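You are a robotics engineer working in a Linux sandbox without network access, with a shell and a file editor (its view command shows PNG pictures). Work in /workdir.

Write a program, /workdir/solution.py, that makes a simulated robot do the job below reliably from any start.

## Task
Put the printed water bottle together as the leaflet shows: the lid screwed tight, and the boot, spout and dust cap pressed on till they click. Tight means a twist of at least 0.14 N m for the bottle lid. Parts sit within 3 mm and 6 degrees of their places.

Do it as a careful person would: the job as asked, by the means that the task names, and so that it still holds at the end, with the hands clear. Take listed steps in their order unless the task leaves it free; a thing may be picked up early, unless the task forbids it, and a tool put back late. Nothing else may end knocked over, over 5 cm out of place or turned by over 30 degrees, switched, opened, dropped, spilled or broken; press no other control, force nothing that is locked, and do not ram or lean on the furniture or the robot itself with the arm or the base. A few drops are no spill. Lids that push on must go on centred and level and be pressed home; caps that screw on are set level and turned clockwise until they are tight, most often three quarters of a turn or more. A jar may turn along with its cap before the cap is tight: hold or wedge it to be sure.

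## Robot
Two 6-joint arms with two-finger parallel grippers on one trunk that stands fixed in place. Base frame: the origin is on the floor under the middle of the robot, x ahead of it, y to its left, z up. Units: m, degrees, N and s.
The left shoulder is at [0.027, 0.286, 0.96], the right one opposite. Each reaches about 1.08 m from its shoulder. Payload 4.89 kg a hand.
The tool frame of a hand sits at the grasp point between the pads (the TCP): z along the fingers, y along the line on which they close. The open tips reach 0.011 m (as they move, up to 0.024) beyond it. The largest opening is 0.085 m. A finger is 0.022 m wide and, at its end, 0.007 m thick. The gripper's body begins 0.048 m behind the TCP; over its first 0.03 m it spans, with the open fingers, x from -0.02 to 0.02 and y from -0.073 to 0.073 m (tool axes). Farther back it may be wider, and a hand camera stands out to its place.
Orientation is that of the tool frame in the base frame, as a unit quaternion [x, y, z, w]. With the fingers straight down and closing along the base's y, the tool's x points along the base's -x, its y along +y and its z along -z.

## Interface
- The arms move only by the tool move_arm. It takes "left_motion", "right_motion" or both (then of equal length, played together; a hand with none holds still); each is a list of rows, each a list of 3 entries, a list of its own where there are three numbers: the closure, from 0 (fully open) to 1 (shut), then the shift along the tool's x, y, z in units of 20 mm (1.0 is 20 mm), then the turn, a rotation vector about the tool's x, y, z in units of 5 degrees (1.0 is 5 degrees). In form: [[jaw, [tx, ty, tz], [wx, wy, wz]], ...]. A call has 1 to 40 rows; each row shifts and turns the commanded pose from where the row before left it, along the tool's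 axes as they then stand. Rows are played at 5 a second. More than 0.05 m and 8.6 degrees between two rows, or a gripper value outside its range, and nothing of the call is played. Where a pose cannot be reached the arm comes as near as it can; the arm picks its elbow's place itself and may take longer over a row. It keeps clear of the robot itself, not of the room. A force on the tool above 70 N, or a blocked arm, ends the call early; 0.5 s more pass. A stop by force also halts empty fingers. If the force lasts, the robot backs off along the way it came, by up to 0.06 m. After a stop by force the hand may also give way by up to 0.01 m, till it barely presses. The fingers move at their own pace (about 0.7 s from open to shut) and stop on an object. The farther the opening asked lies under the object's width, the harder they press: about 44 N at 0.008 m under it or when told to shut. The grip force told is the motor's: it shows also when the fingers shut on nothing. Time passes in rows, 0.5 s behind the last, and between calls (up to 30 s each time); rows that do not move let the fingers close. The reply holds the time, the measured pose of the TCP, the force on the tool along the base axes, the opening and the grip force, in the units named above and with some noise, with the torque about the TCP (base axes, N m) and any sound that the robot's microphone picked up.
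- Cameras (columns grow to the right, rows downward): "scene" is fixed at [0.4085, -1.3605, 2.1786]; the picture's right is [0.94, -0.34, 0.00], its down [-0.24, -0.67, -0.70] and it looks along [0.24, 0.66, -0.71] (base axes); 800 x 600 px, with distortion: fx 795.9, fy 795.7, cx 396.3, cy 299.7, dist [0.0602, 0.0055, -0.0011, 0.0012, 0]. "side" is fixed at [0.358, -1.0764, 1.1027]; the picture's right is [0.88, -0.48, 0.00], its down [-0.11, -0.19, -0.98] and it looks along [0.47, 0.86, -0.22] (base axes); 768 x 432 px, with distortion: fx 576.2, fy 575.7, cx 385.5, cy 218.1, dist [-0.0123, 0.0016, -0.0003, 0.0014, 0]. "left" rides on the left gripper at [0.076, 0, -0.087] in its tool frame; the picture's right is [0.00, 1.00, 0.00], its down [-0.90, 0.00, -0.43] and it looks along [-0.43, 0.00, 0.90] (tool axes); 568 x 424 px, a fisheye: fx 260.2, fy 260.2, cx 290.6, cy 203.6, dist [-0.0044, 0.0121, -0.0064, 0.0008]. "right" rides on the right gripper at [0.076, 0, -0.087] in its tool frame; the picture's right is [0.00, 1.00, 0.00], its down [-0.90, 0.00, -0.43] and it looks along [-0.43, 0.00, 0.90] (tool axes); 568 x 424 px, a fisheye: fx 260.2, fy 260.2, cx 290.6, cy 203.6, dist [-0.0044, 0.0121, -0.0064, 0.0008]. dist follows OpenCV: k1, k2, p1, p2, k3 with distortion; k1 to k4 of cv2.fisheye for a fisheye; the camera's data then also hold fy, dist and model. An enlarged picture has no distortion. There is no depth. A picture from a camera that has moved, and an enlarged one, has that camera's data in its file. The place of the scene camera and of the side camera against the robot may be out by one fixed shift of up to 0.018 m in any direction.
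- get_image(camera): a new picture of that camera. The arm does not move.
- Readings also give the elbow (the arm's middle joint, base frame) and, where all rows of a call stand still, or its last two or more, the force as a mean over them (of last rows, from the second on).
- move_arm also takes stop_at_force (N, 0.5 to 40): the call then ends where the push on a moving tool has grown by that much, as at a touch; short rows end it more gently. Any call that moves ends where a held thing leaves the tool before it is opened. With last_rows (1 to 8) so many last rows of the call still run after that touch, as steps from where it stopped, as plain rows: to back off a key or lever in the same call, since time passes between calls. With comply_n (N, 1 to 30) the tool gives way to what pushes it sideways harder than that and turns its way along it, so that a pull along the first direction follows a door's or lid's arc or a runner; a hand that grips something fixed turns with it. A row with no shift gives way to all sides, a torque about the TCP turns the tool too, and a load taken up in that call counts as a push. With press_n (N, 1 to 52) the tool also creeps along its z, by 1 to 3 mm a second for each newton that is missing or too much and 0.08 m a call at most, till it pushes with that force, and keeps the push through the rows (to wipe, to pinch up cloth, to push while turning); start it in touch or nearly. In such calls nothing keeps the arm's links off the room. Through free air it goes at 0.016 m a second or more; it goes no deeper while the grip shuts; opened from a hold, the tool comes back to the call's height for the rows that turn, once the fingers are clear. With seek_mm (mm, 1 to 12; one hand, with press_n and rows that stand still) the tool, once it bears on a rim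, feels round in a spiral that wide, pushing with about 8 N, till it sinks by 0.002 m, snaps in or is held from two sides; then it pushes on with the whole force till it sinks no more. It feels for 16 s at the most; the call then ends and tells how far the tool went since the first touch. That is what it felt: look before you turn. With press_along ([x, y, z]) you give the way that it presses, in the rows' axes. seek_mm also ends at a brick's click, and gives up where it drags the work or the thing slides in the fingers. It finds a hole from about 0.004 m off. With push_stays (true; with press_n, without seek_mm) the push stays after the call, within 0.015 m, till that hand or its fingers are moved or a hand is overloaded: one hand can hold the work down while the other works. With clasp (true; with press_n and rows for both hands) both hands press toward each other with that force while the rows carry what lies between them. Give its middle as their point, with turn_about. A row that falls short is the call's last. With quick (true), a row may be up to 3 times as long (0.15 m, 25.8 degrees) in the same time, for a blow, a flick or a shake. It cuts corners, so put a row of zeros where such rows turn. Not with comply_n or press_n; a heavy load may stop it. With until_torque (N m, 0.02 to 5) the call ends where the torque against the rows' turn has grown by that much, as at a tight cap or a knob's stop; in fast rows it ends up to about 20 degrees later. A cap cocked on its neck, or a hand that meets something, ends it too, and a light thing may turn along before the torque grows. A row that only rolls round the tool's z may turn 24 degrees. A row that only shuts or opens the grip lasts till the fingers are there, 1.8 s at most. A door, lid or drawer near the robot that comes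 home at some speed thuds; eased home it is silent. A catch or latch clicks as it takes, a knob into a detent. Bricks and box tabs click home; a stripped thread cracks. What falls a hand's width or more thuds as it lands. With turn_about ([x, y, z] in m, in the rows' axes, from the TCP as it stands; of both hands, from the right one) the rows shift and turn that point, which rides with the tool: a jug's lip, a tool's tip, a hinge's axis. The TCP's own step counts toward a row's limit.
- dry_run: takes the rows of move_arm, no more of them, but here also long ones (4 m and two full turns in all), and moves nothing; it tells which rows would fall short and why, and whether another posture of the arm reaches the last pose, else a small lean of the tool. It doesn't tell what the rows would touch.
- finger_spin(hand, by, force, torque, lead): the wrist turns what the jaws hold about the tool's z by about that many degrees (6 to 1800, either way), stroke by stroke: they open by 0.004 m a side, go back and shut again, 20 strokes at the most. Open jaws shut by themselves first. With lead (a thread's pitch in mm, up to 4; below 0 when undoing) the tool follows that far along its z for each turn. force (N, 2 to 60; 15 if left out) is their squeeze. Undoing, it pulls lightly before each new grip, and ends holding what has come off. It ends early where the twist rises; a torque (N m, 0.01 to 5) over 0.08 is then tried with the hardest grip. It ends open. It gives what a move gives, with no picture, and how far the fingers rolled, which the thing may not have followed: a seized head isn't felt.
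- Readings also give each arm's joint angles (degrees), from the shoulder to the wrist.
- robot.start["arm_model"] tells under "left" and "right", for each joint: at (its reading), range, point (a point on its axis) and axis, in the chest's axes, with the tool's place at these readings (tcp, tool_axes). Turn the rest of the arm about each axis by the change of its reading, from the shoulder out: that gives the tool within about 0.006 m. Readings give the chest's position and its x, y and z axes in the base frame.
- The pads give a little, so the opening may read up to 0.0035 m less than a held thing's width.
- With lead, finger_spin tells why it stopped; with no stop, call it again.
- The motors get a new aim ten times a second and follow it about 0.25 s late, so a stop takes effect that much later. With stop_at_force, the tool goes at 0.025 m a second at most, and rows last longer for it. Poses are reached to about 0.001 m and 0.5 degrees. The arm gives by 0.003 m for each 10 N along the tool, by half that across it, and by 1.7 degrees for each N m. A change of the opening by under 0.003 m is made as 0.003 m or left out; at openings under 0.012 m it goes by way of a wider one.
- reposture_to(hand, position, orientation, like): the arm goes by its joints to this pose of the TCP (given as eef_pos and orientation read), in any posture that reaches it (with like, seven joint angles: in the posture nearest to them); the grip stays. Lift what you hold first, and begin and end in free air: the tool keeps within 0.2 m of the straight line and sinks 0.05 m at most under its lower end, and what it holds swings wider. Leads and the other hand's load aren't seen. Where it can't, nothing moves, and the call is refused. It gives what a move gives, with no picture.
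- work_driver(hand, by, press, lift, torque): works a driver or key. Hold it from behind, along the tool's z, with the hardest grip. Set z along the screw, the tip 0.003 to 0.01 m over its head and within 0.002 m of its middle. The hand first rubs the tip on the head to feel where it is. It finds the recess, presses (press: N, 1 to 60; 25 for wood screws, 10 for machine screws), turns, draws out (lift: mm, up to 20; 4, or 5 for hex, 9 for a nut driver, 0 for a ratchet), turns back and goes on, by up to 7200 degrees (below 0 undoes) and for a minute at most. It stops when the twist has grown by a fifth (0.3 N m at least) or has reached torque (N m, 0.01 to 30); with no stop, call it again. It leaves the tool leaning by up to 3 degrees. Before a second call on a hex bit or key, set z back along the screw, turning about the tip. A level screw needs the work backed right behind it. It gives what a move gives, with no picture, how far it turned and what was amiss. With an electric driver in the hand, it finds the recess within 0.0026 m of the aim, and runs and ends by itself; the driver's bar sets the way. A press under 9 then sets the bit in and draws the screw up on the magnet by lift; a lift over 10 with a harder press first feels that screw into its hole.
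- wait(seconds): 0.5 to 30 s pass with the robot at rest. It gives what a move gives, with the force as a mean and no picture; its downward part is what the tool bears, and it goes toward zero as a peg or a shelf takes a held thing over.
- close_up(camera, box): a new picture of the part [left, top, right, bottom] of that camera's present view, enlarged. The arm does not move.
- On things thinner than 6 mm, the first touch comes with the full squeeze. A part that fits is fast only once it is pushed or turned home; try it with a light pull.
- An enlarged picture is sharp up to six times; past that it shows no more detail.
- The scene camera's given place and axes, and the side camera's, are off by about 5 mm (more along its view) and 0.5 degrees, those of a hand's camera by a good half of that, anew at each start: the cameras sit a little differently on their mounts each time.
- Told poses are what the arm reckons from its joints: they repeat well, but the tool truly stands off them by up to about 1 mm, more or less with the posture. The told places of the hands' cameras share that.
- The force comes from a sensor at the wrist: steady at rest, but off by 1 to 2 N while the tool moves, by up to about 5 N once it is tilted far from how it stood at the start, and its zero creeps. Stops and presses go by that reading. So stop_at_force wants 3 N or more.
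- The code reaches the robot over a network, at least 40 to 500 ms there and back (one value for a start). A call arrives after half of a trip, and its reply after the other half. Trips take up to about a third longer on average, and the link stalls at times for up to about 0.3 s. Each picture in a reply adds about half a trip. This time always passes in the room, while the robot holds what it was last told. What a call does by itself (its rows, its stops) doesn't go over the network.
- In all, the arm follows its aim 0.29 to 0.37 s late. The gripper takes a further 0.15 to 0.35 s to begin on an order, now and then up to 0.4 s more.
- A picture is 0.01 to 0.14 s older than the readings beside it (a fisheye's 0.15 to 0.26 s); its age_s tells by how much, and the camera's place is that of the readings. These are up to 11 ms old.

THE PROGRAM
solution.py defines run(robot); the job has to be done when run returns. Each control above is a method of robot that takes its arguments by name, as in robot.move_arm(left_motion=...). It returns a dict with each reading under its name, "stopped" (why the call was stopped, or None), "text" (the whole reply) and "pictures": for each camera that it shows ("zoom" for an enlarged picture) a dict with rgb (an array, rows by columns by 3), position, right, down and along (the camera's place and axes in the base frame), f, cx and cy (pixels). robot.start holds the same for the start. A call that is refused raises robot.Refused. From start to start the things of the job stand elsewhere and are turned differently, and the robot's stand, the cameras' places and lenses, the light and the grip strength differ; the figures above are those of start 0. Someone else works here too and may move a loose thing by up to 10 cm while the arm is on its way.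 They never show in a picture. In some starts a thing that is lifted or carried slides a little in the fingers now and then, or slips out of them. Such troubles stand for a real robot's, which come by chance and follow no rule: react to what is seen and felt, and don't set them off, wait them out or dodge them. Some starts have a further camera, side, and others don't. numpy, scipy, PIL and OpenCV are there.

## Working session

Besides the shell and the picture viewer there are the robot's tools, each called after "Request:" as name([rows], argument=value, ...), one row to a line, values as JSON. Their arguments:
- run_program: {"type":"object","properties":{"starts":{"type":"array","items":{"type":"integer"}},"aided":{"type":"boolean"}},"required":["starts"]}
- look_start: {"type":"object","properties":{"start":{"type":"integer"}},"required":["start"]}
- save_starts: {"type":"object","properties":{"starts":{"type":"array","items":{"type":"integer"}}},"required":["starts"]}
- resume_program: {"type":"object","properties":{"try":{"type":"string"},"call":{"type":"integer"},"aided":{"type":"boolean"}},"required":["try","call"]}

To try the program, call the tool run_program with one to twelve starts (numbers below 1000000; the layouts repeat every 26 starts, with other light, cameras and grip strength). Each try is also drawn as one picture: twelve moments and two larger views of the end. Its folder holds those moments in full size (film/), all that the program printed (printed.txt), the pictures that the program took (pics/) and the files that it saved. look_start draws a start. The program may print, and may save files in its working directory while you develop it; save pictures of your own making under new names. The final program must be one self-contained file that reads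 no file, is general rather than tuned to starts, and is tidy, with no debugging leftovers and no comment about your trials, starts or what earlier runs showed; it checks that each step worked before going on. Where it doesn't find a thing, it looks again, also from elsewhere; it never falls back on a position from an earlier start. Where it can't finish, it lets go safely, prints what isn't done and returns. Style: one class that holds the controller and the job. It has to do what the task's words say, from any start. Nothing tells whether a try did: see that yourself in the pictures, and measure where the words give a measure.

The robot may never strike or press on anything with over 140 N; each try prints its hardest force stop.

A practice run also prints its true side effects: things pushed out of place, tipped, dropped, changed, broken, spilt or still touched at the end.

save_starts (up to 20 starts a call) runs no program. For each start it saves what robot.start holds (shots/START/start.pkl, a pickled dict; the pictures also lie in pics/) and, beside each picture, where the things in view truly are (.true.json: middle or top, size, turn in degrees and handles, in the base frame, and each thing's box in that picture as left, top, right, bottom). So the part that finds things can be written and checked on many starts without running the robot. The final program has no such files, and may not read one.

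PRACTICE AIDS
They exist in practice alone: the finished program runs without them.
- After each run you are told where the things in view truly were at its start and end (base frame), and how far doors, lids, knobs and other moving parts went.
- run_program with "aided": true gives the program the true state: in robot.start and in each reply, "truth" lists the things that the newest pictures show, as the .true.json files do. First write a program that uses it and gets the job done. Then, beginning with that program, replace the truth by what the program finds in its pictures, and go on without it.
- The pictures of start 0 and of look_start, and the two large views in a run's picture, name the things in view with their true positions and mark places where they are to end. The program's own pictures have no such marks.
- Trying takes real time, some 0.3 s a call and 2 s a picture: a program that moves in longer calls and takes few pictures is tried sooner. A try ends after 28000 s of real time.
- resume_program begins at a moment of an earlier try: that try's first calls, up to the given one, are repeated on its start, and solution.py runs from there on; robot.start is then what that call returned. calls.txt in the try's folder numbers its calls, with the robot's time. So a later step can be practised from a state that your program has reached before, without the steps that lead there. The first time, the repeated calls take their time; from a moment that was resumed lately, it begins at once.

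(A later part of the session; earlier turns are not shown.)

View /workdir/m1.png

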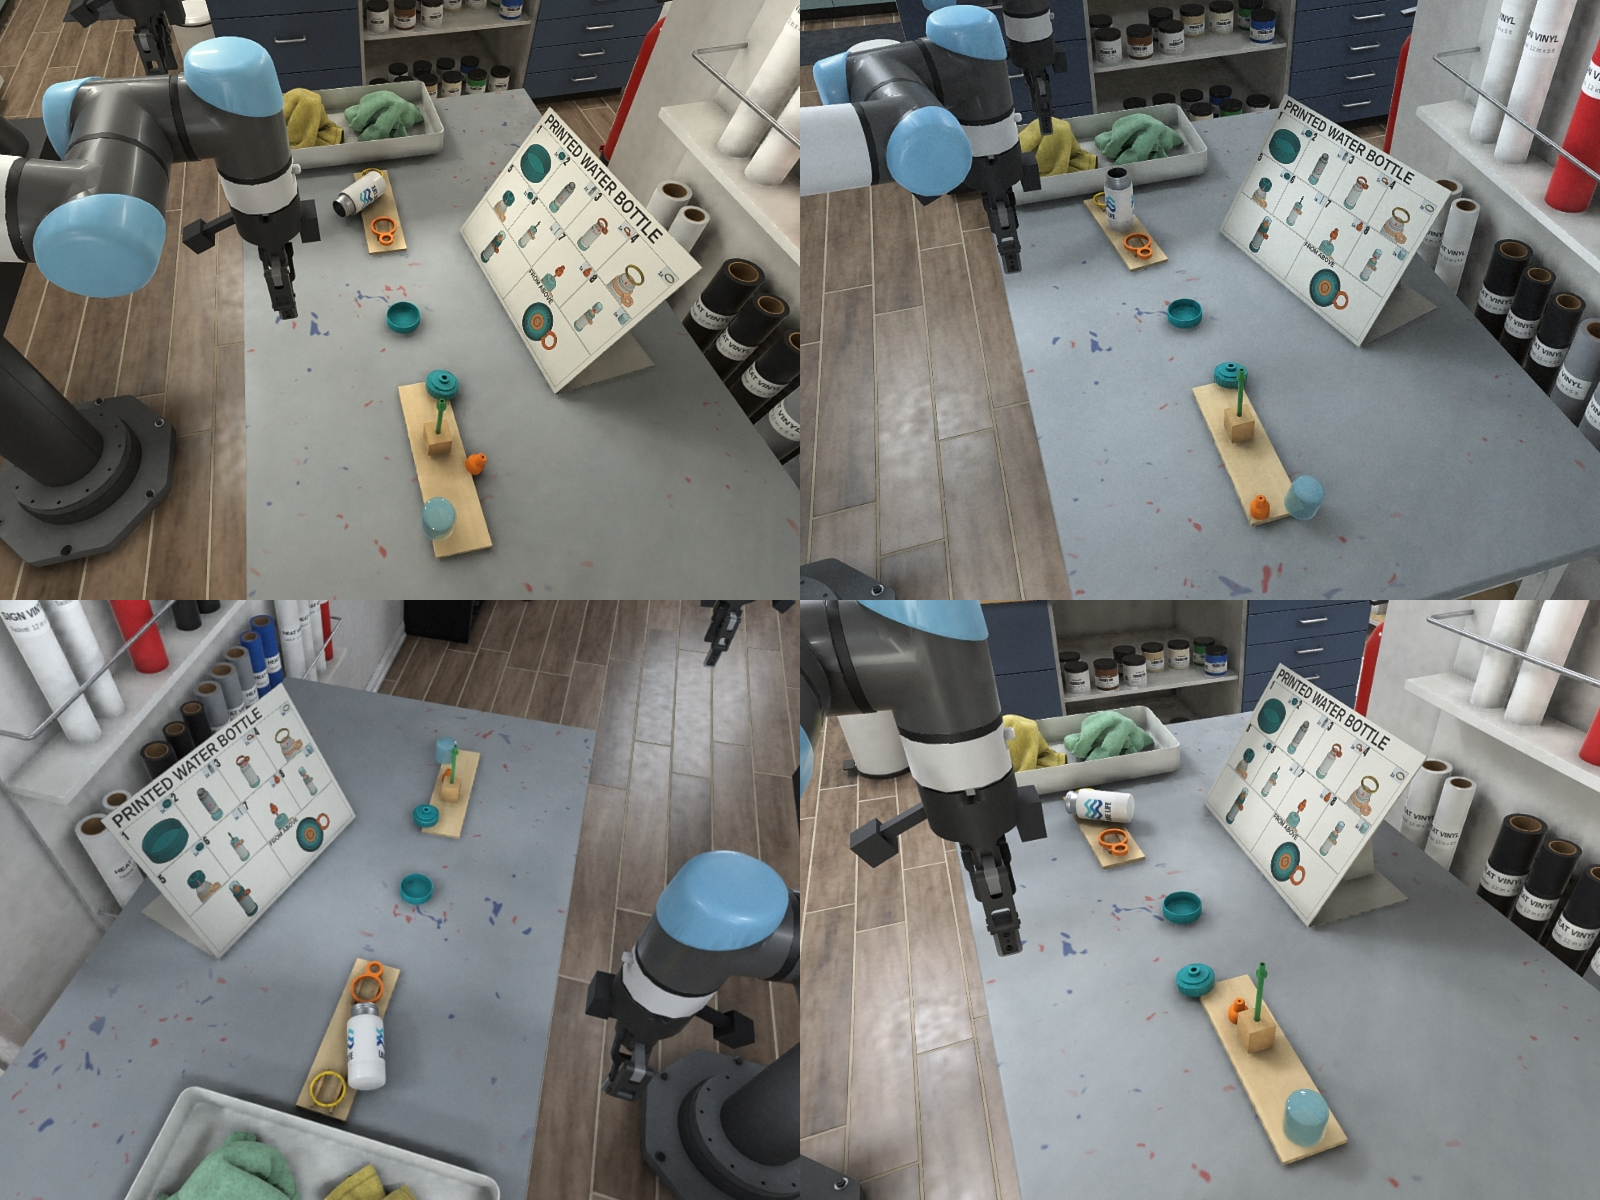

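```bash
cd /workdir; cat > summ.py <<'E'
import json,glob,pickle,sys,os
import numpy as np
A={}
for s in sorted(int(x) for x in os.listdir('shots')):
    d=pickle.load(open(f'shots/{s}/start.pkl','rb'))
    print('==',s,list(d['pictures'])[3:], 'L',d['left_eef_pos'],'R',d['right_eef_pos'],'chest',d['chest position'], 'scene',d['pictures']['scene']['position'], d['pictures']['scene']['rgb'].shape,d['pictures']['left']['rgb'].shape, d['pictures']['left']['f'])
    T={}
    for f in glob.glob(f'shots/{s}/pics/*.true.json'):
        for t in json.load(open(f))['things']: T[t['name']]=t
    for n,t in T.items(): A.setdefault(n,[]).append((s,t))
for n,l in sorted(A.items()):
    print(n, l[0][1].get('size'))
    for s,t in l:
        if s<13 or s in (26,27): print('   ',s,t.get('centre'),t.get('yaw'),t.get('tilt'),t.get('foot_top_z'))
E
python3 summ.py
```

```text
== 0 ['side'] L [0.5357, 0.1654, 1.018] R [0.3983, -0.6141, 1.0169] chest [-0.0, 0.0, 0.96] scene [ 0.4085 -1.3605  2.1786] (600, 800, 3) (424, 568, 3) 260.2
== 1 ['side'] L [0.5447, 0.1321, 1.0869] R [0.6935, -0.292, 1.0177] chest [0.0001, 0.0001, 0.9601] scene [ 0.7406 -0.7749  1.5598] (600, 800, 3) (424, 568, 3) 260.2
== 2 ['side'] L [0.7067, 0.3049, 1.0221] R [0.592, -0.1471, 1.0793] chest [0.0, -0.0001, 0.9599] scene [ 0.5684 -1.0287  1.707 ] (600, 800, 3) (424, 568, 3) 260.2
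== 3 ['side'] L [0.5439, 0.3518, 1.0107] R [0.4263, -0.5783, 0.9796] chest [-0.0001, 0.0002, 0.96] scene [0.7012 0.6987 1.6819] (600, 800, 3) (424, 568, 3) 260.2
== 4 ['side'] L [0.6551, 0.2655, 1.0574] R [0.6284, -0.3258, 1.0023] chest [0.0, -0.0001, 0.9601] scene [ 0.625  -0.8267  1.4107] (600, 800, 3) (424, 568, 3) 260.2
== 5 ['side'] L [0.603, 0.3049, 1.0862] R [0.6584, -0.2098, 1.0416] chest [0.0001, 0.0, 0.9599] scene [0.68   0.5433 1.5713] (600, 800, 3) (424, 568, 3) 260.2
== 6 ['side'] L [0.6515, 0.1498, 1.0026] R [0.5454, -0.3887, 0.991] chest [0.0, 0.0, 0.96] scene [0.6818 0.511  1.457 ] (600, 800, 3) (424, 568, 3) 260.2
== 7 ['side'] L [0.6531, 0.3018, 1.0814] R [0.3821, -0.6332, 1.0759] chest [0.0001, -0.0001, 0.9599] scene [ 0.5364 -1.5017  2.1132] (600, 800, 3) (424, 568, 3) 260.2
== 8 ['side'] L [0.5073, 0.3102, 1.0542] R [0.5703, -0.2535, 1.0668] chest [0.0, -0.0001, 0.9601] scene [ 0.6382 -0.7357  1.4176] (600, 800, 3) (424, 568, 3) 260.2
== 9 ['side'] L [0.5909, 0.2978, 1.0768] R [0.5854, -0.2285, 1.0123] chest [-0.0002, -0.0001, 0.9601] scene [ 0.6284 -0.7583  1.5579] (600, 800, 3) (424, 568, 3) 260.2
== 10 ['side'] L [0.5666, 0.2769, 1.0087] R [0.415, -0.6249, 0.9941] chest [-0.0002, -0.0003, 0.9601] scene [ 0.2406 -0.5144  1.7347] (600, 800, 3) (424, 568, 3) 260.2
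== 11 ['side'] L [0.6398, 0.3736, 0.9942] R [0.5581, -0.245, 1.0115] chest [0.0, -0.0001, 0.96] scene [1.3781 0.5325 1.4394] (600, 800, 3) (424, 568, 3) 260.2
== 12 ['side'] L [0.6632, 0.2735, 1.0399] R [0.6458, -0.217, 1.0282] chest [0.0001, -0.0001, 0.9599] scene [0.7372 0.5268 1.66  ] (600, 800, 3) (424, 568, 3) 260.2
== 26 ['side'] L [0.6794, 0.2281, 0.9948] R [0.6317, -0.3164, 1.0479] chest [0.0, 0.0001, 0.96] scene [ 0.6682 -0.6955  1.5896] (600, 800, 3) (424, 568, 3) 260.2
== 27 ['side'] L [0.545, 0.1317, 1.0709] R [0.6658, -0.2985, 1.0711] chest [-0.0002, 0.0, 0.9599] scene [ 0.7412 -0.7667  1.5679] (600, 800, 3) (424, 568, 3) 260.2
== 28 ['side'] L [0.6365, 0.3837, 1.04] R [0.628, -0.1489, 1.0391] chest [-0.0001, 0.0001, 0.96] scene [ 0.7733 -0.7129  1.5812] (600, 800, 3) (424, 568, 3) 260.2
== 29 ['side'] L [0.5253, 0.285, 0.9981] R [0.4174, -0.58, 1.1388] chest [-0.0002, 0.0001, 0.9601] scene [0.6181 0.6712 1.7564] (600, 800, 3) (424, 568, 3) 260.2
== 30 ['side'] L [0.6044, 0.2101, 0.9994] R [0.4102, -0.6116, 1.0127] chest [0.0, 0.0001, 0.9601] scene [ 0.2388 -0.9966  1.8551] (600, 800, 3) (424, 568, 3) 260.2
== 31 ['side'] L [0.6207, 0.3302, 0.9814] R [0.4063, -0.6152, 1.0251] chest [-0.0, 0.0001, 0.96] scene [0.502  0.4103 1.746 ] (600, 800, 3) (424, 568, 3) 260.2
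== 32 ['side'] L [0.5376, 0.1575, 0.9881] R [0.5471, -0.3495, 1.0795] chest [-0.0, -0.0001, 0.9601] scene [0.688  0.4554 1.5258] (600, 800, 3) (424, 568, 3) 260.2
== 33 ['side'] L [0.6225, 0.179, 1.0553] R [0.5979, -0.2644, 1.0491] chest [-0.0001, 0.0001, 0.96] scene [ 0.4997 -1.4467  1.7961] (600, 800, 3) (424, 568, 3) 260.2
== 34 ['side'] L [0.5618, 0.3546, 1.0522] R [0.5822, -0.2168, 1.0173] chest [0.0, -0.0001, 0.96] scene [ 0.6917 -0.5469  1.6228] (600, 800, 3) (424, 568, 3) 260.2
== 35 ['side'] L [0.6408, 0.3102, 1.022] R [0.6549, -0.2828, 0.9839] chest [-0.0001, -0.0001, 0.96] scene [ 0.716  -0.7108  1.6318] (600, 800, 3) (424, 568, 3) 260.2
== 36 ['side'] L [0.5907, 0.2518, 1.0304] R [0.5686, -0.2389, 1.054] chest [0.0001, 0.0002, 0.9601] scene [0.5507 0.6432 1.449 ] (600, 800, 3) (424, 568, 3) 260.2
== 37 ['side'] L [0.6626, 0.3313, 1.0549] R [0.5435, -0.1369, 1.0683] chest [-0.0001, 0.0, 0.9598] scene [1.3186 0.5036 1.5124] (600, 800, 3) (424, 568, 3) 260.2
== 38 ['side'] L [0.5237, 0.1996, 1.0069] R [0.6781, -0.2323, 0.981] chest [0.0002, -0.0002, 0.9599] scene [0.3231 0.6884 1.8256] (600, 800, 3) (424, 568, 3) 260.2
bottle boot [0.064, 0.062, 0.02]
    0 [0.86, -0.106, 0.75] -6.0 0 [0.74, 0.76]
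    1 [0.877, -0.174, 0.75] 30.0 0 [0.74, 0.76]
    2 [0.881, 0.012, 0.75] -23.0 0 [0.74, 0.76]
    3 [0.866, -0.005, 0.75] 32.0 0 [0.74, 0.76]
    4 [0.903, -0.094, 0.75] 5.0 0 [0.74, 0.76]
    5 [0.889, -0.087, 0.75] 0.0 0 [0.74, 0.76]
    6 [0.894, -0.177, 0.75] 1.0 0 [0.74, 0.76]
    7 [0.873, -0.143, 0.75] -11.0 0 [0.74, 0.76]
    8 [0.859, -0.02, 0.75] 10.0 0 [0.74, 0.76]
    9 [0.878, -0.035, 0.75] 16.0 0 [0.74, 0.76]
    10 [0.901, -0.104, 0.75] 31.0 0 [0.74, 0.76]
    11 [0.868, 0.006, 0.75] -5.0 0 [0.74, 0.76]
    12 [0.908, -0.046, 0.75] 8.0 0 [0.74, 0.76]
    26 [0.86, -0.106, 0.75] -6.0 0 [0.74, 0.76]
    27 [0.877, -0.174, 0.75] 30.0 0 [0.74, 0.76]
bottle lid [0.056, 0.054, 0.027]
    0 [0.827, -0.263, 0.758] -111.0 10 [0.738, 0.778]
    1 [0.912, -0.329, 0.76] 34.0 14 [0.74, 0.78]
    2 [0.906, -0.161, 0.759] -36.0 12 [0.739, 0.778]
    3 [0.897, -0.194, 0.761] 142.0 0 [0.748, 0.775]
    4 [0.861, -0.253, 0.758] 145.0 10 [0.738, 0.778]
    5 [0.856, -0.277, 0.76] -144.0 15 [0.74, 0.78]
    6 [0.88, -0.361, 0.76] -133.0 14 [0.737, 0.782]
    7 [0.831, -0.346, 0.759] 65.0 11 [0.74, 0.777]
    8 [0.878, -0.19, 0.761] -90.0 0 [0.748, 0.775]
    9 [0.906, -0.223, 0.76] -172.0 14 [0.737, 0.782]
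    10 [0.864, -0.277, 0.761] -140.0 0 [0.748, 0.775]
    11 [0.842, -0.174, 0.758] -138.0 10 [0.738, 0.778]
    12 [0.907, -0.221, 0.761] 30.0 0 [0.748, 0.775]
    26 [0.827, -0.263, 0.758] -111.0 10 [0.738, 0.778]
    27 [0.912, -0.329, 0.76] 34.0 14 [0.74, 0.78]
bottle parts board [0.27, 0.08, 0.016]
    0 [0.881, 0.196, 0.748] -83.0 0 [0.74, 0.756]
    2 [0.842, 0.31, 0.748] -82.0 0 [0.74, 0.756]
    3 [0.889, 0.307, 0.748] -91.0 0 [0.74, 0.756]
    4 [0.849, 0.203, 0.748] -88.0 0 [0.74, 0.756]
    5 [0.848, 0.196, 0.748] -84.0 0 [0.74, 0.756]
    6 [0.862, 0.096, 0.748] -87.0 0 [0.74, 0.756]
    7 [0.88, 0.157, 0.748] -86.0 0 [0.74, 0.756]
    9 [0.88, 0.246, 0.748] -92.0 0 [0.74, 0.756]
    10 [0.84, 0.194, 0.748] -90.0 0 [0.74, 0.756]
    11 [0.867, 0.305, 0.748] -78.0 0 [0.74, 0.756]
    12 [0.882, 0.268, 0.748] -91.0 0 [0.74, 0.756]
    26 [0.881, 0.196, 0.748] -83.0 0 [0.74, 0.756]
carry loop [0.082, 0.055, 0.008]
    0 [0.891, 0.109, 0.76] -83.0 0 [0.756, 0.764]
    1 [0.883, 0.053, 0.76] -91.0 0 [0.756, 0.764]
    2 [0.854, 0.223, 0.76] -82.0 0 [0.756, 0.764]
    3 [0.887, 0.219, 0.76] -91.0 0 [0.756, 0.764]
    4 [0.853, 0.115, 0.76] -88.0 0 [0.756, 0.764]
    5 [0.857, 0.109, 0.76] -84.0 0 [0.756, 0.764]
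    6 [0.866, 0.008, 0.76] -87.0 0 [0.756, 0.764]
    7 [0.887, 0.069, 0.76] -86.0 0 [0.756, 0.764]
    8 [0.892, 0.225, 0.76] -80.0 0 [0.756, 0.764]
    9 [0.876, 0.158, 0.76] -92.0 0 [0.756, 0.764]
    10 [0.84, 0.106, 0.76] -90.0 0 [0.756, 0.764]
    11 [0.885, 0.219, 0.76] -78.0 0 [0.756, 0.764]
    12 [0.881, 0.18, 0.76] -91.0 0 [0.756, 0.764]
    26 [0.891, 0.109, 0.76] -83.0 0 [0.756, 0.764]
    27 [0.883, 0.053, 0.76] -91.0 0 [0.756, 0.764]
drinking spout [0.028, 0.026, 0.031]
    0 [0.903, -0.298, 0.763] 81.0 0 [0.748, 0.779]
    1 [0.93, -0.472, 0.76] -157.0 24 [0.738, 0.781]
    2 [0.856, -0.42, 0.763] 13.0 0 [0.748, 0.779]
    3 [0.88, -0.32, 0.763] -47.0 0 [0.748, 0.779]
    4 [0.89, -0.334, 0.763] -126.0 0 [0.748, 0.779]
    5 [0.843, -0.361, 0.763] 165.0 0 [0.748, 0.779]
    6 [0.927, -0.553, 0.759] 100.0 21 [0.739, 0.779]
    7 [0.899, -0.399, 0.763] -59.0 0 [0.748, 0.779]
    8 [0.933, -0.36, 0.759] -163.0 20 [0.739, 0.78]
    9 [0.88, -0.515, 0.752] 42.0 110 [0.73, 0.773]
    10 [0.93, -0.452, 0.755] -69.0 0 [0.74, 0.771]
    11 [0.877, -0.373, 0.763] 82.0 0 [0.748, 0.779]
    12 [0.93, -0.348, 0.76] -9.0 23 [0.739, 0.78]
    26 [0.903, -0.298, 0.763] 81.0 0 [0.748, 0.779]
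    27 [0.93, -0.472, 0.76] -157.0 24 [0.738, 0.781]
drinking straw [0.014, 0.014, 0.135]
    0 [0.873, -0.38, 0.815] -88.0 0 [0.748, 0.883]
    1 [0.878, -0.426, 0.815] -90.0 0 [0.748, 0.883]
    2 [0.878, -0.276, 0.815] -90.0 0 [0.748, 0.883]
    3 [0.863, -0.273, 0.815] -87.0 0 [0.748, 0.883]
    4 [0.894, -0.376, 0.815] -92.0 0 [0.748, 0.883]
    5 [0.879, -0.382, 0.815] -91.0 0 [0.748, 0.883]
    6 [0.875, -0.481, 0.815] -91.0 0 [0.748, 0.883]
    7 [0.876, -0.447, 0.815] -94.0 0 [0.748, 0.883]
    8 [0.878, -0.267, 0.815] -90.0 0 [0.748, 0.883]
    9 [0.878, -0.326, 0.815] -90.0 0 [0.748, 0.883]
    10 [0.864, -0.375, 0.815] -93.0 0 [0.748, 0.883]
    11 [0.893, -0.277, 0.815] -91.0 0 [0.748, 0.883]
    12 [0.878, -0.311, 0.815] -91.0 0 [0.748, 0.883]
    26 [0.873, -0.38, 0.815] -88.0 0 [0.748, 0.883]
    27 [0.878, -0.426, 0.815] -90.0 0 [0.748, 0.883]
dust cap [0.049, 0.049, 0.043]
    0 [0.927, -0.537, 0.766] -15.0 11 [0.739, 0.793]
    1 [0.85, -0.542, 0.769] -151.0 0 [0.748, 0.791]
    2 [0.919, -0.428, 0.767] 19.0 13 [0.738, 0.795]
    3 [0.904, -0.395, 0.769] 48.0 0 [0.748, 0.791]
    4 [0.89, -0.506, 0.769] -92.0 0 [0.748, 0.791]
    5 [0.824, -0.52, 0.767] 157.0 14 [0.738, 0.796]
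    6 [0.843, -0.632, 0.768] -54.0 19 [0.738, 0.798]
    7 [0.833, -0.509, 0.769] 50.0 0 [0.748, 0.791]
    8 [0.829, -0.394, 0.768] 112.0 17 [0.738, 0.798]
    9 [0.823, -0.288, 0.767] 179.0 13 [0.74, 0.793]
    10 [0.832, -0.53, 0.768] 58.0 18 [0.74, 0.796]
    11 [0.887, -0.447, 0.767] 131.0 16 [0.737, 0.797]
    12 [0.867, -0.404, 0.769] -165.0 0 [0.748, 0.791]
    26 [0.927, -0.537, 0.766] -15.0 11 [0.739, 0.793]
    27 [0.85, -0.542, 0.769] -151.0 0 [0.748, 0.791]
lid parts board [0.27, 0.08, 0.048]
    1 [0.878, -0.45, 0.764] -90.0 0 [0.74, 0.788]
    4 [0.893, -0.4, 0.764] -92.0 0 [0.74, 0.788]
    5 [0.878, -0.406, 0.764] -91.0 0 [0.74, 0.788]
    6 [0.874, -0.505, 0.764] -91.0 0 [0.74, 0.788]
    8 [0.878, -0.291, 0.764] -90.0 0 [0.74, 0.788]
    9 [0.878, -0.35, 0.764] -90.0 0 [0.74, 0.788]
    11 [0.893, -0.301, 0.764] -91.0 0 [0.74, 0.788]
    12 [0.878, -0.335, 0.764] -91.0 0 [0.74, 0.788]
    26 [0.874, -0.404, 0.764] -88.0 0 [0.74, 0.788]
    27 [0.878, -0.45, 0.764] -90.0 0 [0.74, 0.788]
printed bottle [0.056, 0.056, 0.124]
    0 [0.879, 0.21, 0.81] -83.0 0 [0.748, 0.872]
    1 [0.845, 0.159, 0.776] -139.0 90 [0.748, 0.804]
    2 [0.84, 0.324, 0.81] -82.0 0 [0.748, 0.872]
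    3 [0.856, 0.333, 0.776] 19.0 90 [0.748, 0.804]
    4 [0.855, 0.227, 0.776] -128.0 90 [0.748, 0.804]
    5 [0.846, 0.21, 0.81] -84.0 0 [0.748, 0.872]
    6 [0.899, 0.1, 0.777] 3.0 81 [0.739, 0.814]
    7 [0.879, 0.171, 0.81] -86.0 0 [0.748, 0.872]
    8 [0.911, 0.334, 0.776] 2.0 90 [0.748, 0.804]
    9 [0.841, 0.259, 0.776] -152.0 90 [0.748, 0.804]
    10 [0.791, 0.214, 0.774] -90.0 84 [0.736, 0.812]
    11 [0.843, 0.313, 0.776] -139.0 90 [0.748, 0.804]
    12 [0.911, 0.266, 0.776] 3.0 90 [0.748, 0.804]
    26 [0.879, 0.21, 0.81] -83.0 0 [0.748, 0.872]
    27 [0.845, 0.159, 0.776] -139.0 90 [0.748, 0.804]
sealing ring [0.054, 0.054, 0.005]
    0 [0.869, 0.297, 0.758] -83.0 0 [0.756, 0.761]
    1 [0.888, 0.243, 0.758] -91.0 0 [0.756, 0.761]
    2 [0.828, 0.411, 0.758] -82.0 0 [0.756, 0.761]
    3 [0.892, 0.409, 0.758] -91.0 0 [0.756, 0.761]
    4 [0.845, 0.305, 0.758] -88.0 0 [0.756, 0.761]
    5 [0.837, 0.298, 0.758] -84.0 0 [0.756, 0.761]
    6 [0.858, 0.197, 0.758] -87.0 0 [0.756, 0.761]
    7 [0.873, 0.258, 0.758] -86.0 0 [0.756, 0.761]
    8 [0.86, 0.412, 0.758] -80.0 0 [0.756, 0.761]
    9 [0.884, 0.348, 0.758] -92.0 0 [0.756, 0.761]
    10 [0.841, 0.296, 0.758] -90.0 0 [0.756, 0.761]
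    11 [0.846, 0.405, 0.758] -78.0 0 [0.756, 0.761]
    12 [0.885, 0.37, 0.758] -91.0 0 [0.756, 0.761]
    26 [0.869, 0.297, 0.758] -83.0 0 [0.756, 0.761]
    27 [0.888, 0.243, 0.758] -91.0 0 [0.756, 0.761]
shirt tote [0.25, 0.46, 0.06]
    2 [0.852, 0.595, 0.77] -90.0 0 [0.74, 0.8]
    4 [0.852, 0.495, 0.77] -90.0 0 [0.74, 0.8]
    6 [0.852, 0.395, 0.77] -90.0 0 [0.74, 0.8]
    7 [0.852, 0.445, 0.77] -90.0 0 [0.74, 0.8]
    10 [0.852, 0.495, 0.77] -90.0 0 [0.74, 0.8]
    11 [0.852, 0.595, 0.77] -90.0 0 [0.74, 0.8]
    12 [0.852, 0.545, 0.77] -90.0 0 [0.74, 0.8]
    26 [0.852, 0.495, 0.77] -90.0 0 [0.74, 0.8]
small green t-shirt None
    11 [0.956, 0.602, 0.776] None None None
    26 [0.956, 0.502, 0.776] None None None
small yellow t-shirt None
    2 [0.747, 0.608, 0.775] None None None
    3 [0.747, 0.608, 0.775] None None None
    4 [0.747, 0.508, 0.775] None None None
    5 [0.747, 0.508, 0.775] None None None
    6 [0.746, 0.408, 0.775] None None None
    7 [0.747, 0.458, 0.775] None None None
    9 [0.747, 0.558, 0.775] None None None
    10 [0.747, 0.508, 0.775] None None None
    11 [0.747, 0.608, 0.775] None None None
    12 [0.747, 0.558, 0.775] None None None
    26 [0.747, 0.508, 0.775] None None None
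```

```bash
cd /workdir; mkdir -p dev; cat > dev/mini.py <<'E'
import numpy as np, time
from scipy.spatial.transform import Rotation as Rot
def tool(zdir, xdir):
    z=np.array(zdir,float); z/=np.linalg.norm(z); x=np.array(xdir,float); x=x-z*(x@z); x/=np.linalg.norm(x)
    return np.column_stack([x,np.cross(z,x),z])
def down(yaw=180): 
    a=np.radians(yaw); return tool([0,0,-1],[np.cos(a),np.sin(a),0])
class M:
    def __init__(s,robot):
        s.r=robot; s.last=robot.start; s.jaw={'left':0,'right':0}
    def pose(s,h):
        return np.array(s.last[h+'_eef_pos']), Rot.from_quat(s.last[h+'_orientation']).as_matrix()
    def rows(s,h,p,R,step=0.04,ang=8,jaw=None):
        p0,R0=s.pose(h); p=np.array(p,float)
        rv=Rot.from_matrix(R0.T@R).as_rotvec()
        n=max(1,int(np.ceil(max(np.linalg.norm(p-p0)/step,np.degrees(np.linalg.norm(rv))/ang))))
        out=[];Rc=R0
        for i in range(n):
            out.append([s.jaw[h] if jaw is None else jaw,list(Rc.T@(p-p0)/n/0.02),list(np.degrees(rv)/n/5)])
            Rc=Rc@Rot.from_rotvec(rv/n).as_matrix()
        return out
    def go(s,h,p,R=None,step=0.04,ang=8,**kw):
        if R is None: R=s.pose(h)[1]
        rows=s.rows(h,p,R,step,ang)
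        t=time.time()
        for i in range(0,len(rows),40):
            s.last=s.r.move_arm(**{h+'_motion':rows[i:i+40]},**kw)
        q,Q=s.pose(h)
        print('go',h,np.round(p,4),'err mm',np.round((q-p)*1000,1),'deg',np.round(np.degrees(Rot.from_matrix(Q@R.T).as_rotvec()),2),s.last['stopped'],list(s.last.get('pictures',{})),'F',s.last[h+'_contact_force'],'t %.1f'%(time.time()-t),s.last['clock'])
        return s.last
E
cat > solution.py <<'E'
import sys,os,time
sys.path.insert(0,'/workdir/dev')
from mini import *
def run(robot):
    print(os.getcwd(), [a for a in dir(robot) if a[0]!='_'])
    m=M(robot)
    r=m.go('left',[0.75,0.2,1.0],down(180))
    print(r['text'])
    r=m.go('right',[0.75,-0.35,1.0],down(180))
    t=time.time(); r=robot.get_image(camera='right'); print(r['text'],list(r),time.time()-t)
    print({k:(v if k!='rgb' else v.shape) for k,v in r['pictures']['right'].items()})
    r=robot.get_image(camera='left')
    t=time.time(); r=robot.close_up(camera='right',box=[240,160,335,231]); print(r['text'],list(r),time.time()-t)
    print({k:(v if k!='rgb' else v.shape) for k,v in r['pictures']['zoom'].items()})
    r=robot.close_up(camera='right',box=[400,100,560,220]);print({k:(v if k!='rgb' else v.shape) for k,v in r['pictures']['zoom'].items()})
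    r=robot.dry_run(right_motion=[[0,[-20,0,0],[0,0,0]]]); print(r)
    r=m.go('right',[0.85,-0.1,1.0],tool([1,0,-0.3],[0,0,1])@np.eye(3) if 0 else tool([1,0,-1],[-1,0,0]))
    r=robot.get_image(camera='right')
    r=robot.wait(seconds=0.5); print(r['text'])
E
```

```text
(no output)
```

Request:
run_program(starts=[0])

```text
start 0: the program ran to its end; ended at 10 s after 10 calls; force stops 0; side effects: none; picture: runs/004_start0/film.png
truly, at the start (base frame, m): bottle boot middle [0.86, -0.106, 0.75], turned -6.0 degrees; carry loop middle [0.891, 0.109, 0.76], turned -83.0 degrees; sealing ring middle [0.869, 0.297, 0.758], turned -83.0 degrees; drinking straw middle [0.873, -0.38, 0.815], turned -88.0 degrees; printed bottle middle [0.879, 0.21, 0.81], turned -83.0 degrees; bottle lid middle [0.827, -0.263, 0.758], turned -111.0 degrees; drinking spout middle [0.903, -0.298, 0.763], turned 81.0 degrees; dust cap middle [0.927, -0.537, 0.766], turned -15.0 degrees; bottle parts board middle [0.881, 0.196, 0.748], turned -83.0 degrees
truly, at the end (base frame, m): bottle boot middle [0.86, -0.106, 0.75], turned -6.0 degrees; carry loop middle [0.891, 0.109, 0.76], turned -83.0 degrees; sealing ring middle [0.869, 0.297, 0.758], turned -83.0 degrees; drinking straw middle [0.873, -0.38, 0.815], turned -88.0 degrees; printed bottle middle [0.879, 0.21, 0.81], turned -83.0 degrees; bottle lid middle [0.827, -0.263, 0.758], turned -111.0 degrees; drinking spout middle [0.903, -0.298, 0.763], turned 81.0 degrees; dust cap middle [0.927, -0.537, 0.766], turned -15.0 degrees; bottle parts board middle [0.881, 0.196, 0.748], turned -83.0 degrees; small yellow t-shirt middle [0.747, 0.508, 0.775], its own corners (two of the hem, then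 the upper outer ends) [[0.669, 0.501, 0.745], [0.741, 0.511, 0.745], [0.798, 0.407, 0.745], [0.693, 0.583, 0.745]], the middle of its top edge [0.832, 0.483, 0.749], 21% lying open; water bottle leaflet middle [1.188, -0.034, 0.873], turned -71.0 degrees; lid parts board middle [0.874, -0.404, 0.764], turned -88.0 degrees; shirt tote middle [0.852, 0.495, 0.77], turned -90.0 degrees; small green t-shirt middle [0.956, 0.502, 0.776], its own corners (two of the hem, then the upper outer ends) [[0.938, 0.494, 0.765], [0.959, 0.488, 0.745], [0.975, 0.562, 0.745], [0.98, 0.398, 0.752]], the middle of its top edge [1.018, 0.498, 0.745], 20% lying open
 0.75 -0.35  1.  ] err mm [-1.1 -0.9  0.7] deg [-0.   -0.11 -0.11] None [] F [-0.4, 0.1, -0.2] t 2.1 5.7
taken ['stopped', 'text', 'taken', 'pictures'] 1.3605585098266602
{'position': array([ 0.6727, -0.3508,  1.087 ]), 'right': array([ 1.1e-03,  1.0e+00, -5.0e-04]), 'down': array([ 9.026e-01, -6.000e-04,  4.304e-01]), 'along': array([ 4.304e-01, -9.000e-04, -9.026e-01]), 'f': 260.2, 'cx': 290.6, 'cy': 203.6, 'fy': 260.2, 'dist': array([-0.0044,  0.0121, -0.0064,  0.0008]), 'model': 'fisheye', 'age_s': 0.195, 'rgb': (424, 568, 3)}
5.86 times; it has an f, cx and cy of its own ['stopped', 'text', '5.86 times; it has an f, cx and cy of its own', 'pictures'] 0.6631631851196289
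{'position': array([ 0.6726, -0.3507,  1.0871]), 'right': array([ 1.1e-03,  1.0e+00, -7.0e-04]), 'down': array([ 9.027e-01, -6.000e-04,  4.304e-01]), 'along': array([ 0.4304, -0.001 , -0.9027]), 'f': 1523.6, 'cx': 303.1, 'cy': 332.6, 'age_s': 0.184, 'rgb': (568, 568, 3)}
{'position': array([ 0.6726, -0.3507,  1.0871]), 'right': array([ 1.1e-03,  1.0e+00, -7.0e-04]), 'down': array([ 9.027e-01, -6.000e-04,  4.304e-01]), 'along': array([ 0.4304, -0.001 , -0.9027]), 'f': 401.7, 'cx': -180.0, 'cy': 407.1, 'age_s': 0.19, 'rgb': (568, 568, 3)}
{'stopped': None, 'text': 'right hand would fall short: row 1 (row 1: joint 3 at its end (1 is at the shoulder); short by 0.214 m and 0.0 degrees; no clear posture reaches the last pose from here)', 'right hand would fall short': 'row 1 (row 1: joint 3 at its end (1 is at the shoulder); short by 0.214 m and 0.0 degrees; no clear posture reaches the last pose from here)', 'pictures': {}}
go right [ 0.85 -0.1   1.  ] err mm [-0.7  0.5 -0.6] deg [0.   0.08 0.  ] None [] F [-0.3, 2.0, 1.3] t 1.5 8.6
clock: 9.8
left_eef_pos: [0.7497, 0.2005, 0.9997]
left_orientation: [0.0, 1.0, 0.0, 0.0]
left_contact_force: [0.1, 0.2, 0.2]
left_mean force: [0.09, 0.19, 0.09]
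left_ft_torque: [-0.04, 0.0, 0.01]
left_width: 0.0851
left_grip_force: 0.1
left_joint angles: [7.0, 32.3, 0.0, 69.1, 101.4, 90.0, 7.0]
left_elbow: [0.2851, 0.3849, 1.319]
right_eef_pos: [0.8492, -0.0996, 0.9996]
right_orientation: [0.001, 0.924, 0.0, 0.383]
right_contact_force: [-0.2, 2.0, 1.1]
right_mean force: [-0.29, 2.02, 1.3]
right_ft_torque: [-0.27, 0.1, -0.2]
right_width: 0.0851
right_grip_force: 0.0
right_joint angles: [16.3, 39.0, 0.0, 79.8, 162.6, 101.4, 11.7]
right_elbow: [0.3153, -0.3379, 1.2899]
chest position: [-0.0, 0.0, 0.96]
chest axes: [[1.0, 0.0, 0.0], [0.0, 1.0, 0.0], [0.0, 0.0, 1.0]]
```

```bash
cd /workdir; head -30 runs/004_start0/printed.txt | cut -c1-300; ls runs/004_start0/pics; python3 - <<'E'
from PIL import Image
import glob
fs=sorted(glob.glob('/workdir/runs/004_start0/pics/00[1-9]*.png'))
W=Image.new('RGB',(568*3,424+568))
k=0;j=0
for f in fs:
    im=Image.open(f)
    if 'zoom' in f: W.paste(im,(568*j,424)); j+=1
    else: W.paste(im,(568*k,0)); k+=1
W.save('/workdir/m1.png')
E
```

```text
/workdir/runs/004_start0 ['Refused', 'start']
go left [0.75 0.2  1.  ] err mm [ 0.4  0.3 -0.6] deg [0.   0.23 0.  ] None [] F [0.0, -0.2, -0.3] t 1.2 1.9
clock: 1.9
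left_eef_pos: [0.7504, 0.2003, 0.9994]
left_orientation: [0.0, 1.0, 0.0, -0.002]
left_contact_force: [0.0, -0.2, -0.3]
left_ft_torque: [0.0, -0.01, 0.0]
left_width: 0.0851
left_grip_force: 0.0
left_joint angles: [7.0, 32.5, 0.0, 68.8, 101.1, 89.9, 6.9]
left_elbow: [0.2859, 0.3852, 1.318]
right_eef_pos: [0.3985, -0.6139, 1.0168]
right_orientation: [0.001, 1.0, 0.0, 0.0]
right_contact_force: [0.0, -0.1, 0.4]
right_ft_torque: [0.02, -0.01, 0.01]
right_width: 0.0851
right_grip_force: 0.0
right_joint angles: [-49.9, -15.0, 0.0, 121.5, 106.6, 90.0, -49.8]
right_elbow: [-0.0051, -0.3309, 1.371]
left joints allow a turn about the tool's z of: [180.0, -160.0]
chest position: [-0.0, -0.0001, 0.96]
chest axes: [[1.0, 0.0, 0.0], [0.0, 1.0, 0.0001], [0.0, -0.0001, 1.0]]
go right [ 0.75 -0.35  1.  ] err mm [-1.1 -0.9  0.7] deg [-0.   -0.11 -0.11] None [] F [-0.4, 0.1, -0.2] t 2.1 5.7
taken ['stopped', 'text', 'taken', 'pictures'] 1.3605585098266602
{'position': array([ 0.6727, -0.3508,  1.087 ]), 'right': array([ 1.1e-03,  1.0e+00, -5.0e-04]), 'down': array([ 9.026e-01, -6.000e-04,  4.304e-01]), 'along': array([ 4.304e-01, -9.000e-04, -9.026e-01]), 'f': 260.2, 'cx': 290.6, 'cy': 203.6, 'fy': 260.2, 'dist': array([-0.0044,  0.0121, -0.0064,  0.
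5.86 times; it has an f, cx and cy of its own ['stopped', 'text', '5.86 times; it has an f, cx and cy of its own', 'pictures'] 0.6631631851196289
{'position': array([ 0.6726, -0.3507,  1.0871]), 'right': array([ 1.1e-03,  1.0e+00, -7.0e-04]), 'down': array([ 9.027e-01, -6.000e-04,  4.304e-01]), 'along': array([ 0.4304, -0.001 , -0.9027]), 'f': 1523.6, 'cx': 303.1, 'cy': 332.6, 'age_s': 0.184, 'rgb': (568, 568, 3)}
{'position': array([ 0.6726, -0.3507,  1.0871]), 'right': array([ 1.1e-03,  1.0e+00, -7.0e-04]), 'down': array([ 9.027e-01, -6.000e-04,  4.304e-01]), 'along': array([ 0.4304, -0.001 , -0.9027]), 'f': 401.7, 'cx': -180.0, 'cy': 407.1, 'age_s': 0.19, 'rgb': (568, 568, 3)}
{'stopped': None, 'text': 'right hand would fall short: row 1 (row 1: joint 3 at its end (1 is at the shoulder); short by 0.214 m and 0.0 degrees; no clear posture reaches the last pose from here)', 'right hand would fall short': 'row 1 (row 1: joint 3 at its end (1 is at the shoulder); short by 0.2
go right [ 0.85 -0.1   1.  ] err mm [-0.7  0.5 -0.6] deg [0.   0.08 0.  ] None [] F [-0.3, 2.0, 1.3] t 1.5 8.6
000_left.json
000_left.png
000_right.json
000_right.png
000_scene.json
000_scene.png
000_side.json
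000_side.png
004_right.json
004_right.png
005_left.json
005_left.png
006_zoom.json
006_zoom.png
007_zoom.json
007_zoom.png
010_right.json
010_right.png
```

View /workdir/m1.png

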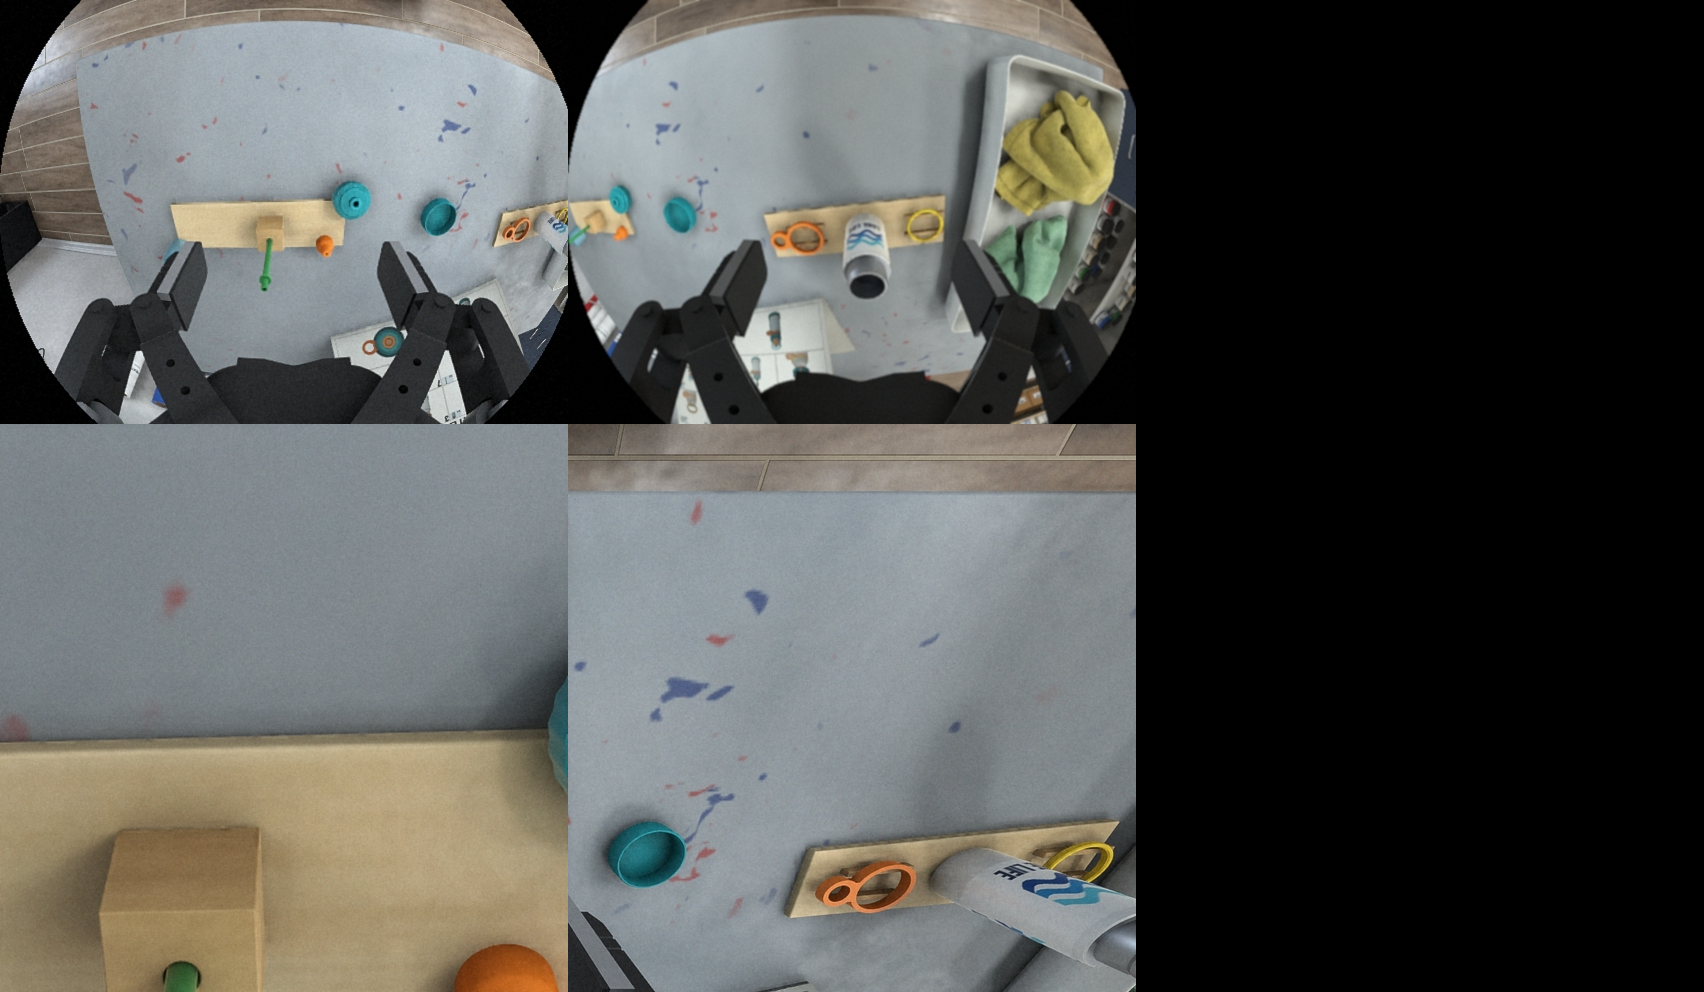

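```bash
cd /workdir; cat >> dev/mini.py <<'E'

CAMP=np.array([0.076,0,-0.087]); CAMR=np.column_stack([[0,1,0],[-0.9026,0,-0.4304],[-0.4304,0,0.9026]])
def fish(P):
    r=np.hypot(P[0],P[1]); th=np.arctan2(r,P[2]); k=260.2*th/max(r,1e-9)
    return np.array([290.6+k*P[0],203.6+k*P[1]])
def zoom(m,h,P,rad):
    p,R=m.pose(h); c=p+R@CAMP; Q=(R@CAMR).T@(np.array(P)-c)
    uv=fish(Q); a=max(47,260.2*np.arcsin(min(.9,rad/np.linalg.norm(Q))))
    box=[max(0,uv[0]-a),max(0,uv[1]-a),min(568,uv[0]+a),min(424,uv[1]+a)]
    r=m.r.close_up(camera=h,box=[int(round(b)) for b in box]); return r['pictures']['zoom']
def campose(P,d,az,el,off=15):
    """tool pose whose camera is d from P, at azimuth az / elevation el; P is `off` degrees above the optical axis"""
    az,el=np.radians([az,el]); v=np.array([np.cos(az)*np.cos(el),np.sin(az)*np.cos(el),np.sin(el)])
    c=np.array(P)+d*v
    return c,v
def truth(r): return {t['name']:t for t in r.get('truth',[])}
E
cat > solution.py <<'E'
import sys,os,time
sys.path.insert(0,'/workdir/dev')
from mini import *
def run(robot):
    m=M(robot)
    m.go('right',[0.6,-0.4,1.1],down(180))
    R=tool([1,0.3,-0.25],[0,0,1])
    print(robot.dry_run(right_motion=m.rows('right',[0.85,-0.15,1.0],tool([1,0.3,-0.7],[-1,0,0]))))
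    m.go('right',[0.92,-0.13,1.05],tool([1,0.3,-1.6],[-1,-0.3,0]))
    r=robot.get_image(camera='right')
    # leaflet panels
    c=np.array([1.188,-0.034,0.873]); a=np.radians(-71); u=np.array([np.cos(a),np.sin(a),0]); n=np.array([np.cos(a+np.pi/2),np.sin(a+np.pi/2),0])
    for box in ([150,40,430,250],):
        robot.close_up(camera='right',box=box)
    m.go('right',[0.98,-0.10,1.08],tool([1,0.3,-2.2],[-1,-0.3,0]))
    r=robot.get_image(camera='right')
E
```

```text
(no output)
```

Request:
run_program(starts=[0])

```text
start 0: the program ran to its end; ended at 9 s after 7 calls; force stops 0; side effects: none; picture: runs/005_start0/film.png
truly, at the start (base frame, m): bottle boot middle [0.86, -0.106, 0.75], turned -6.0 degrees; carry loop middle [0.891, 0.109, 0.76], turned -83.0 degrees; sealing ring middle [0.869, 0.297, 0.758], turned -83.0 degrees; drinking straw middle [0.873, -0.38, 0.815], turned -88.0 degrees; printed bottle middle [0.879, 0.21, 0.81], turned -83.0 degrees; bottle lid middle [0.827, -0.263, 0.758], turned -111.0 degrees; drinking spout middle [0.903, -0.298, 0.763], turned 81.0 degrees; dust cap middle [0.927, -0.537, 0.766], turned -15.0 degrees; bottle parts board middle [0.881, 0.196, 0.748], turned -83.0 degrees
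truly, at the end (base frame, m): bottle boot middle [0.86, -0.106, 0.75], turned -6.0 degrees; carry loop middle [0.891, 0.109, 0.76], turned -83.0 degrees; sealing ring middle [0.869, 0.297, 0.758], turned -83.0 degrees; drinking straw middle [0.873, -0.38, 0.815], turned -88.0 degrees; printed bottle middle [0.879, 0.21, 0.81], turned -83.0 degrees; bottle lid middle [0.827, -0.263, 0.758], turned -111.0 degrees; drinking spout middle [0.903, -0.298, 0.763], turned 81.0 degrees; dust cap middle [0.927, -0.537, 0.766], turned -15.0 degrees; water bottle leaflet middle [1.188, -0.034, 0.873], turned -71.0 degrees; bottle parts board middle [0.881, 0.196, 0.748], turned -83.0 degrees
go right [ 0.6 -0.4  1.1] err mm [-0.2 -0.6  0.2] deg [-0.   -0.11 -0.11] None [] F [-0.3, -0.2, 0.6] t 2.1 3.2
{'stopped': None, 'text': 'every row is in reach', 'every row is in reach': '', 'pictures': {}}
go right [ 0.92 -0.13  1.05] err mm [-0.2  0.5 -0.4] deg [-0.07 -0.02  0.08] None [] F [0.6, 1.5, 0.3] t 2.5 7.1
go right [ 0.98 -0.1   1.08] err mm [-5.3 -1.6 -2. ] deg [ 0.1  -0.65  0.04] None [] F [0.4, 1.6, 0.4] t 0.9 8.6
```

```bash
cd /workdir; cat > dev/mont.py <<'E'
import sys
from PIL import Image, ImageDraw
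# usage: mont.py cols size files...
cols=int(sys.argv[1]); sz=int(sys.argv[2]); fs=sys.argv[3:]
ims=[Image.open(f).convert('RGB') for f in fs]
ims=[im.resize((sz,int(im.height*sz/im.width)),Image.LANCZOS) for im in ims]
h=max(im.height for im in ims); rows=(len(ims)+cols-1)//cols
W=Image.new('RGB',(sz*cols,h*rows))
for k,(im,f) in enumerate(zip(ims,fs)):
    ImageDraw.Draw(im).text((3,3),f.split('/')[-1][:-4],fill=(255,0,0))
    W.paste(im,(sz*(k%cols),h*(k//cols)))
W.save('/workdir/m1.png')
E
python3 dev/mont.py 3 568 runs/005_start0/pics/00[1-9]*.png
```

```text
(no output)
```

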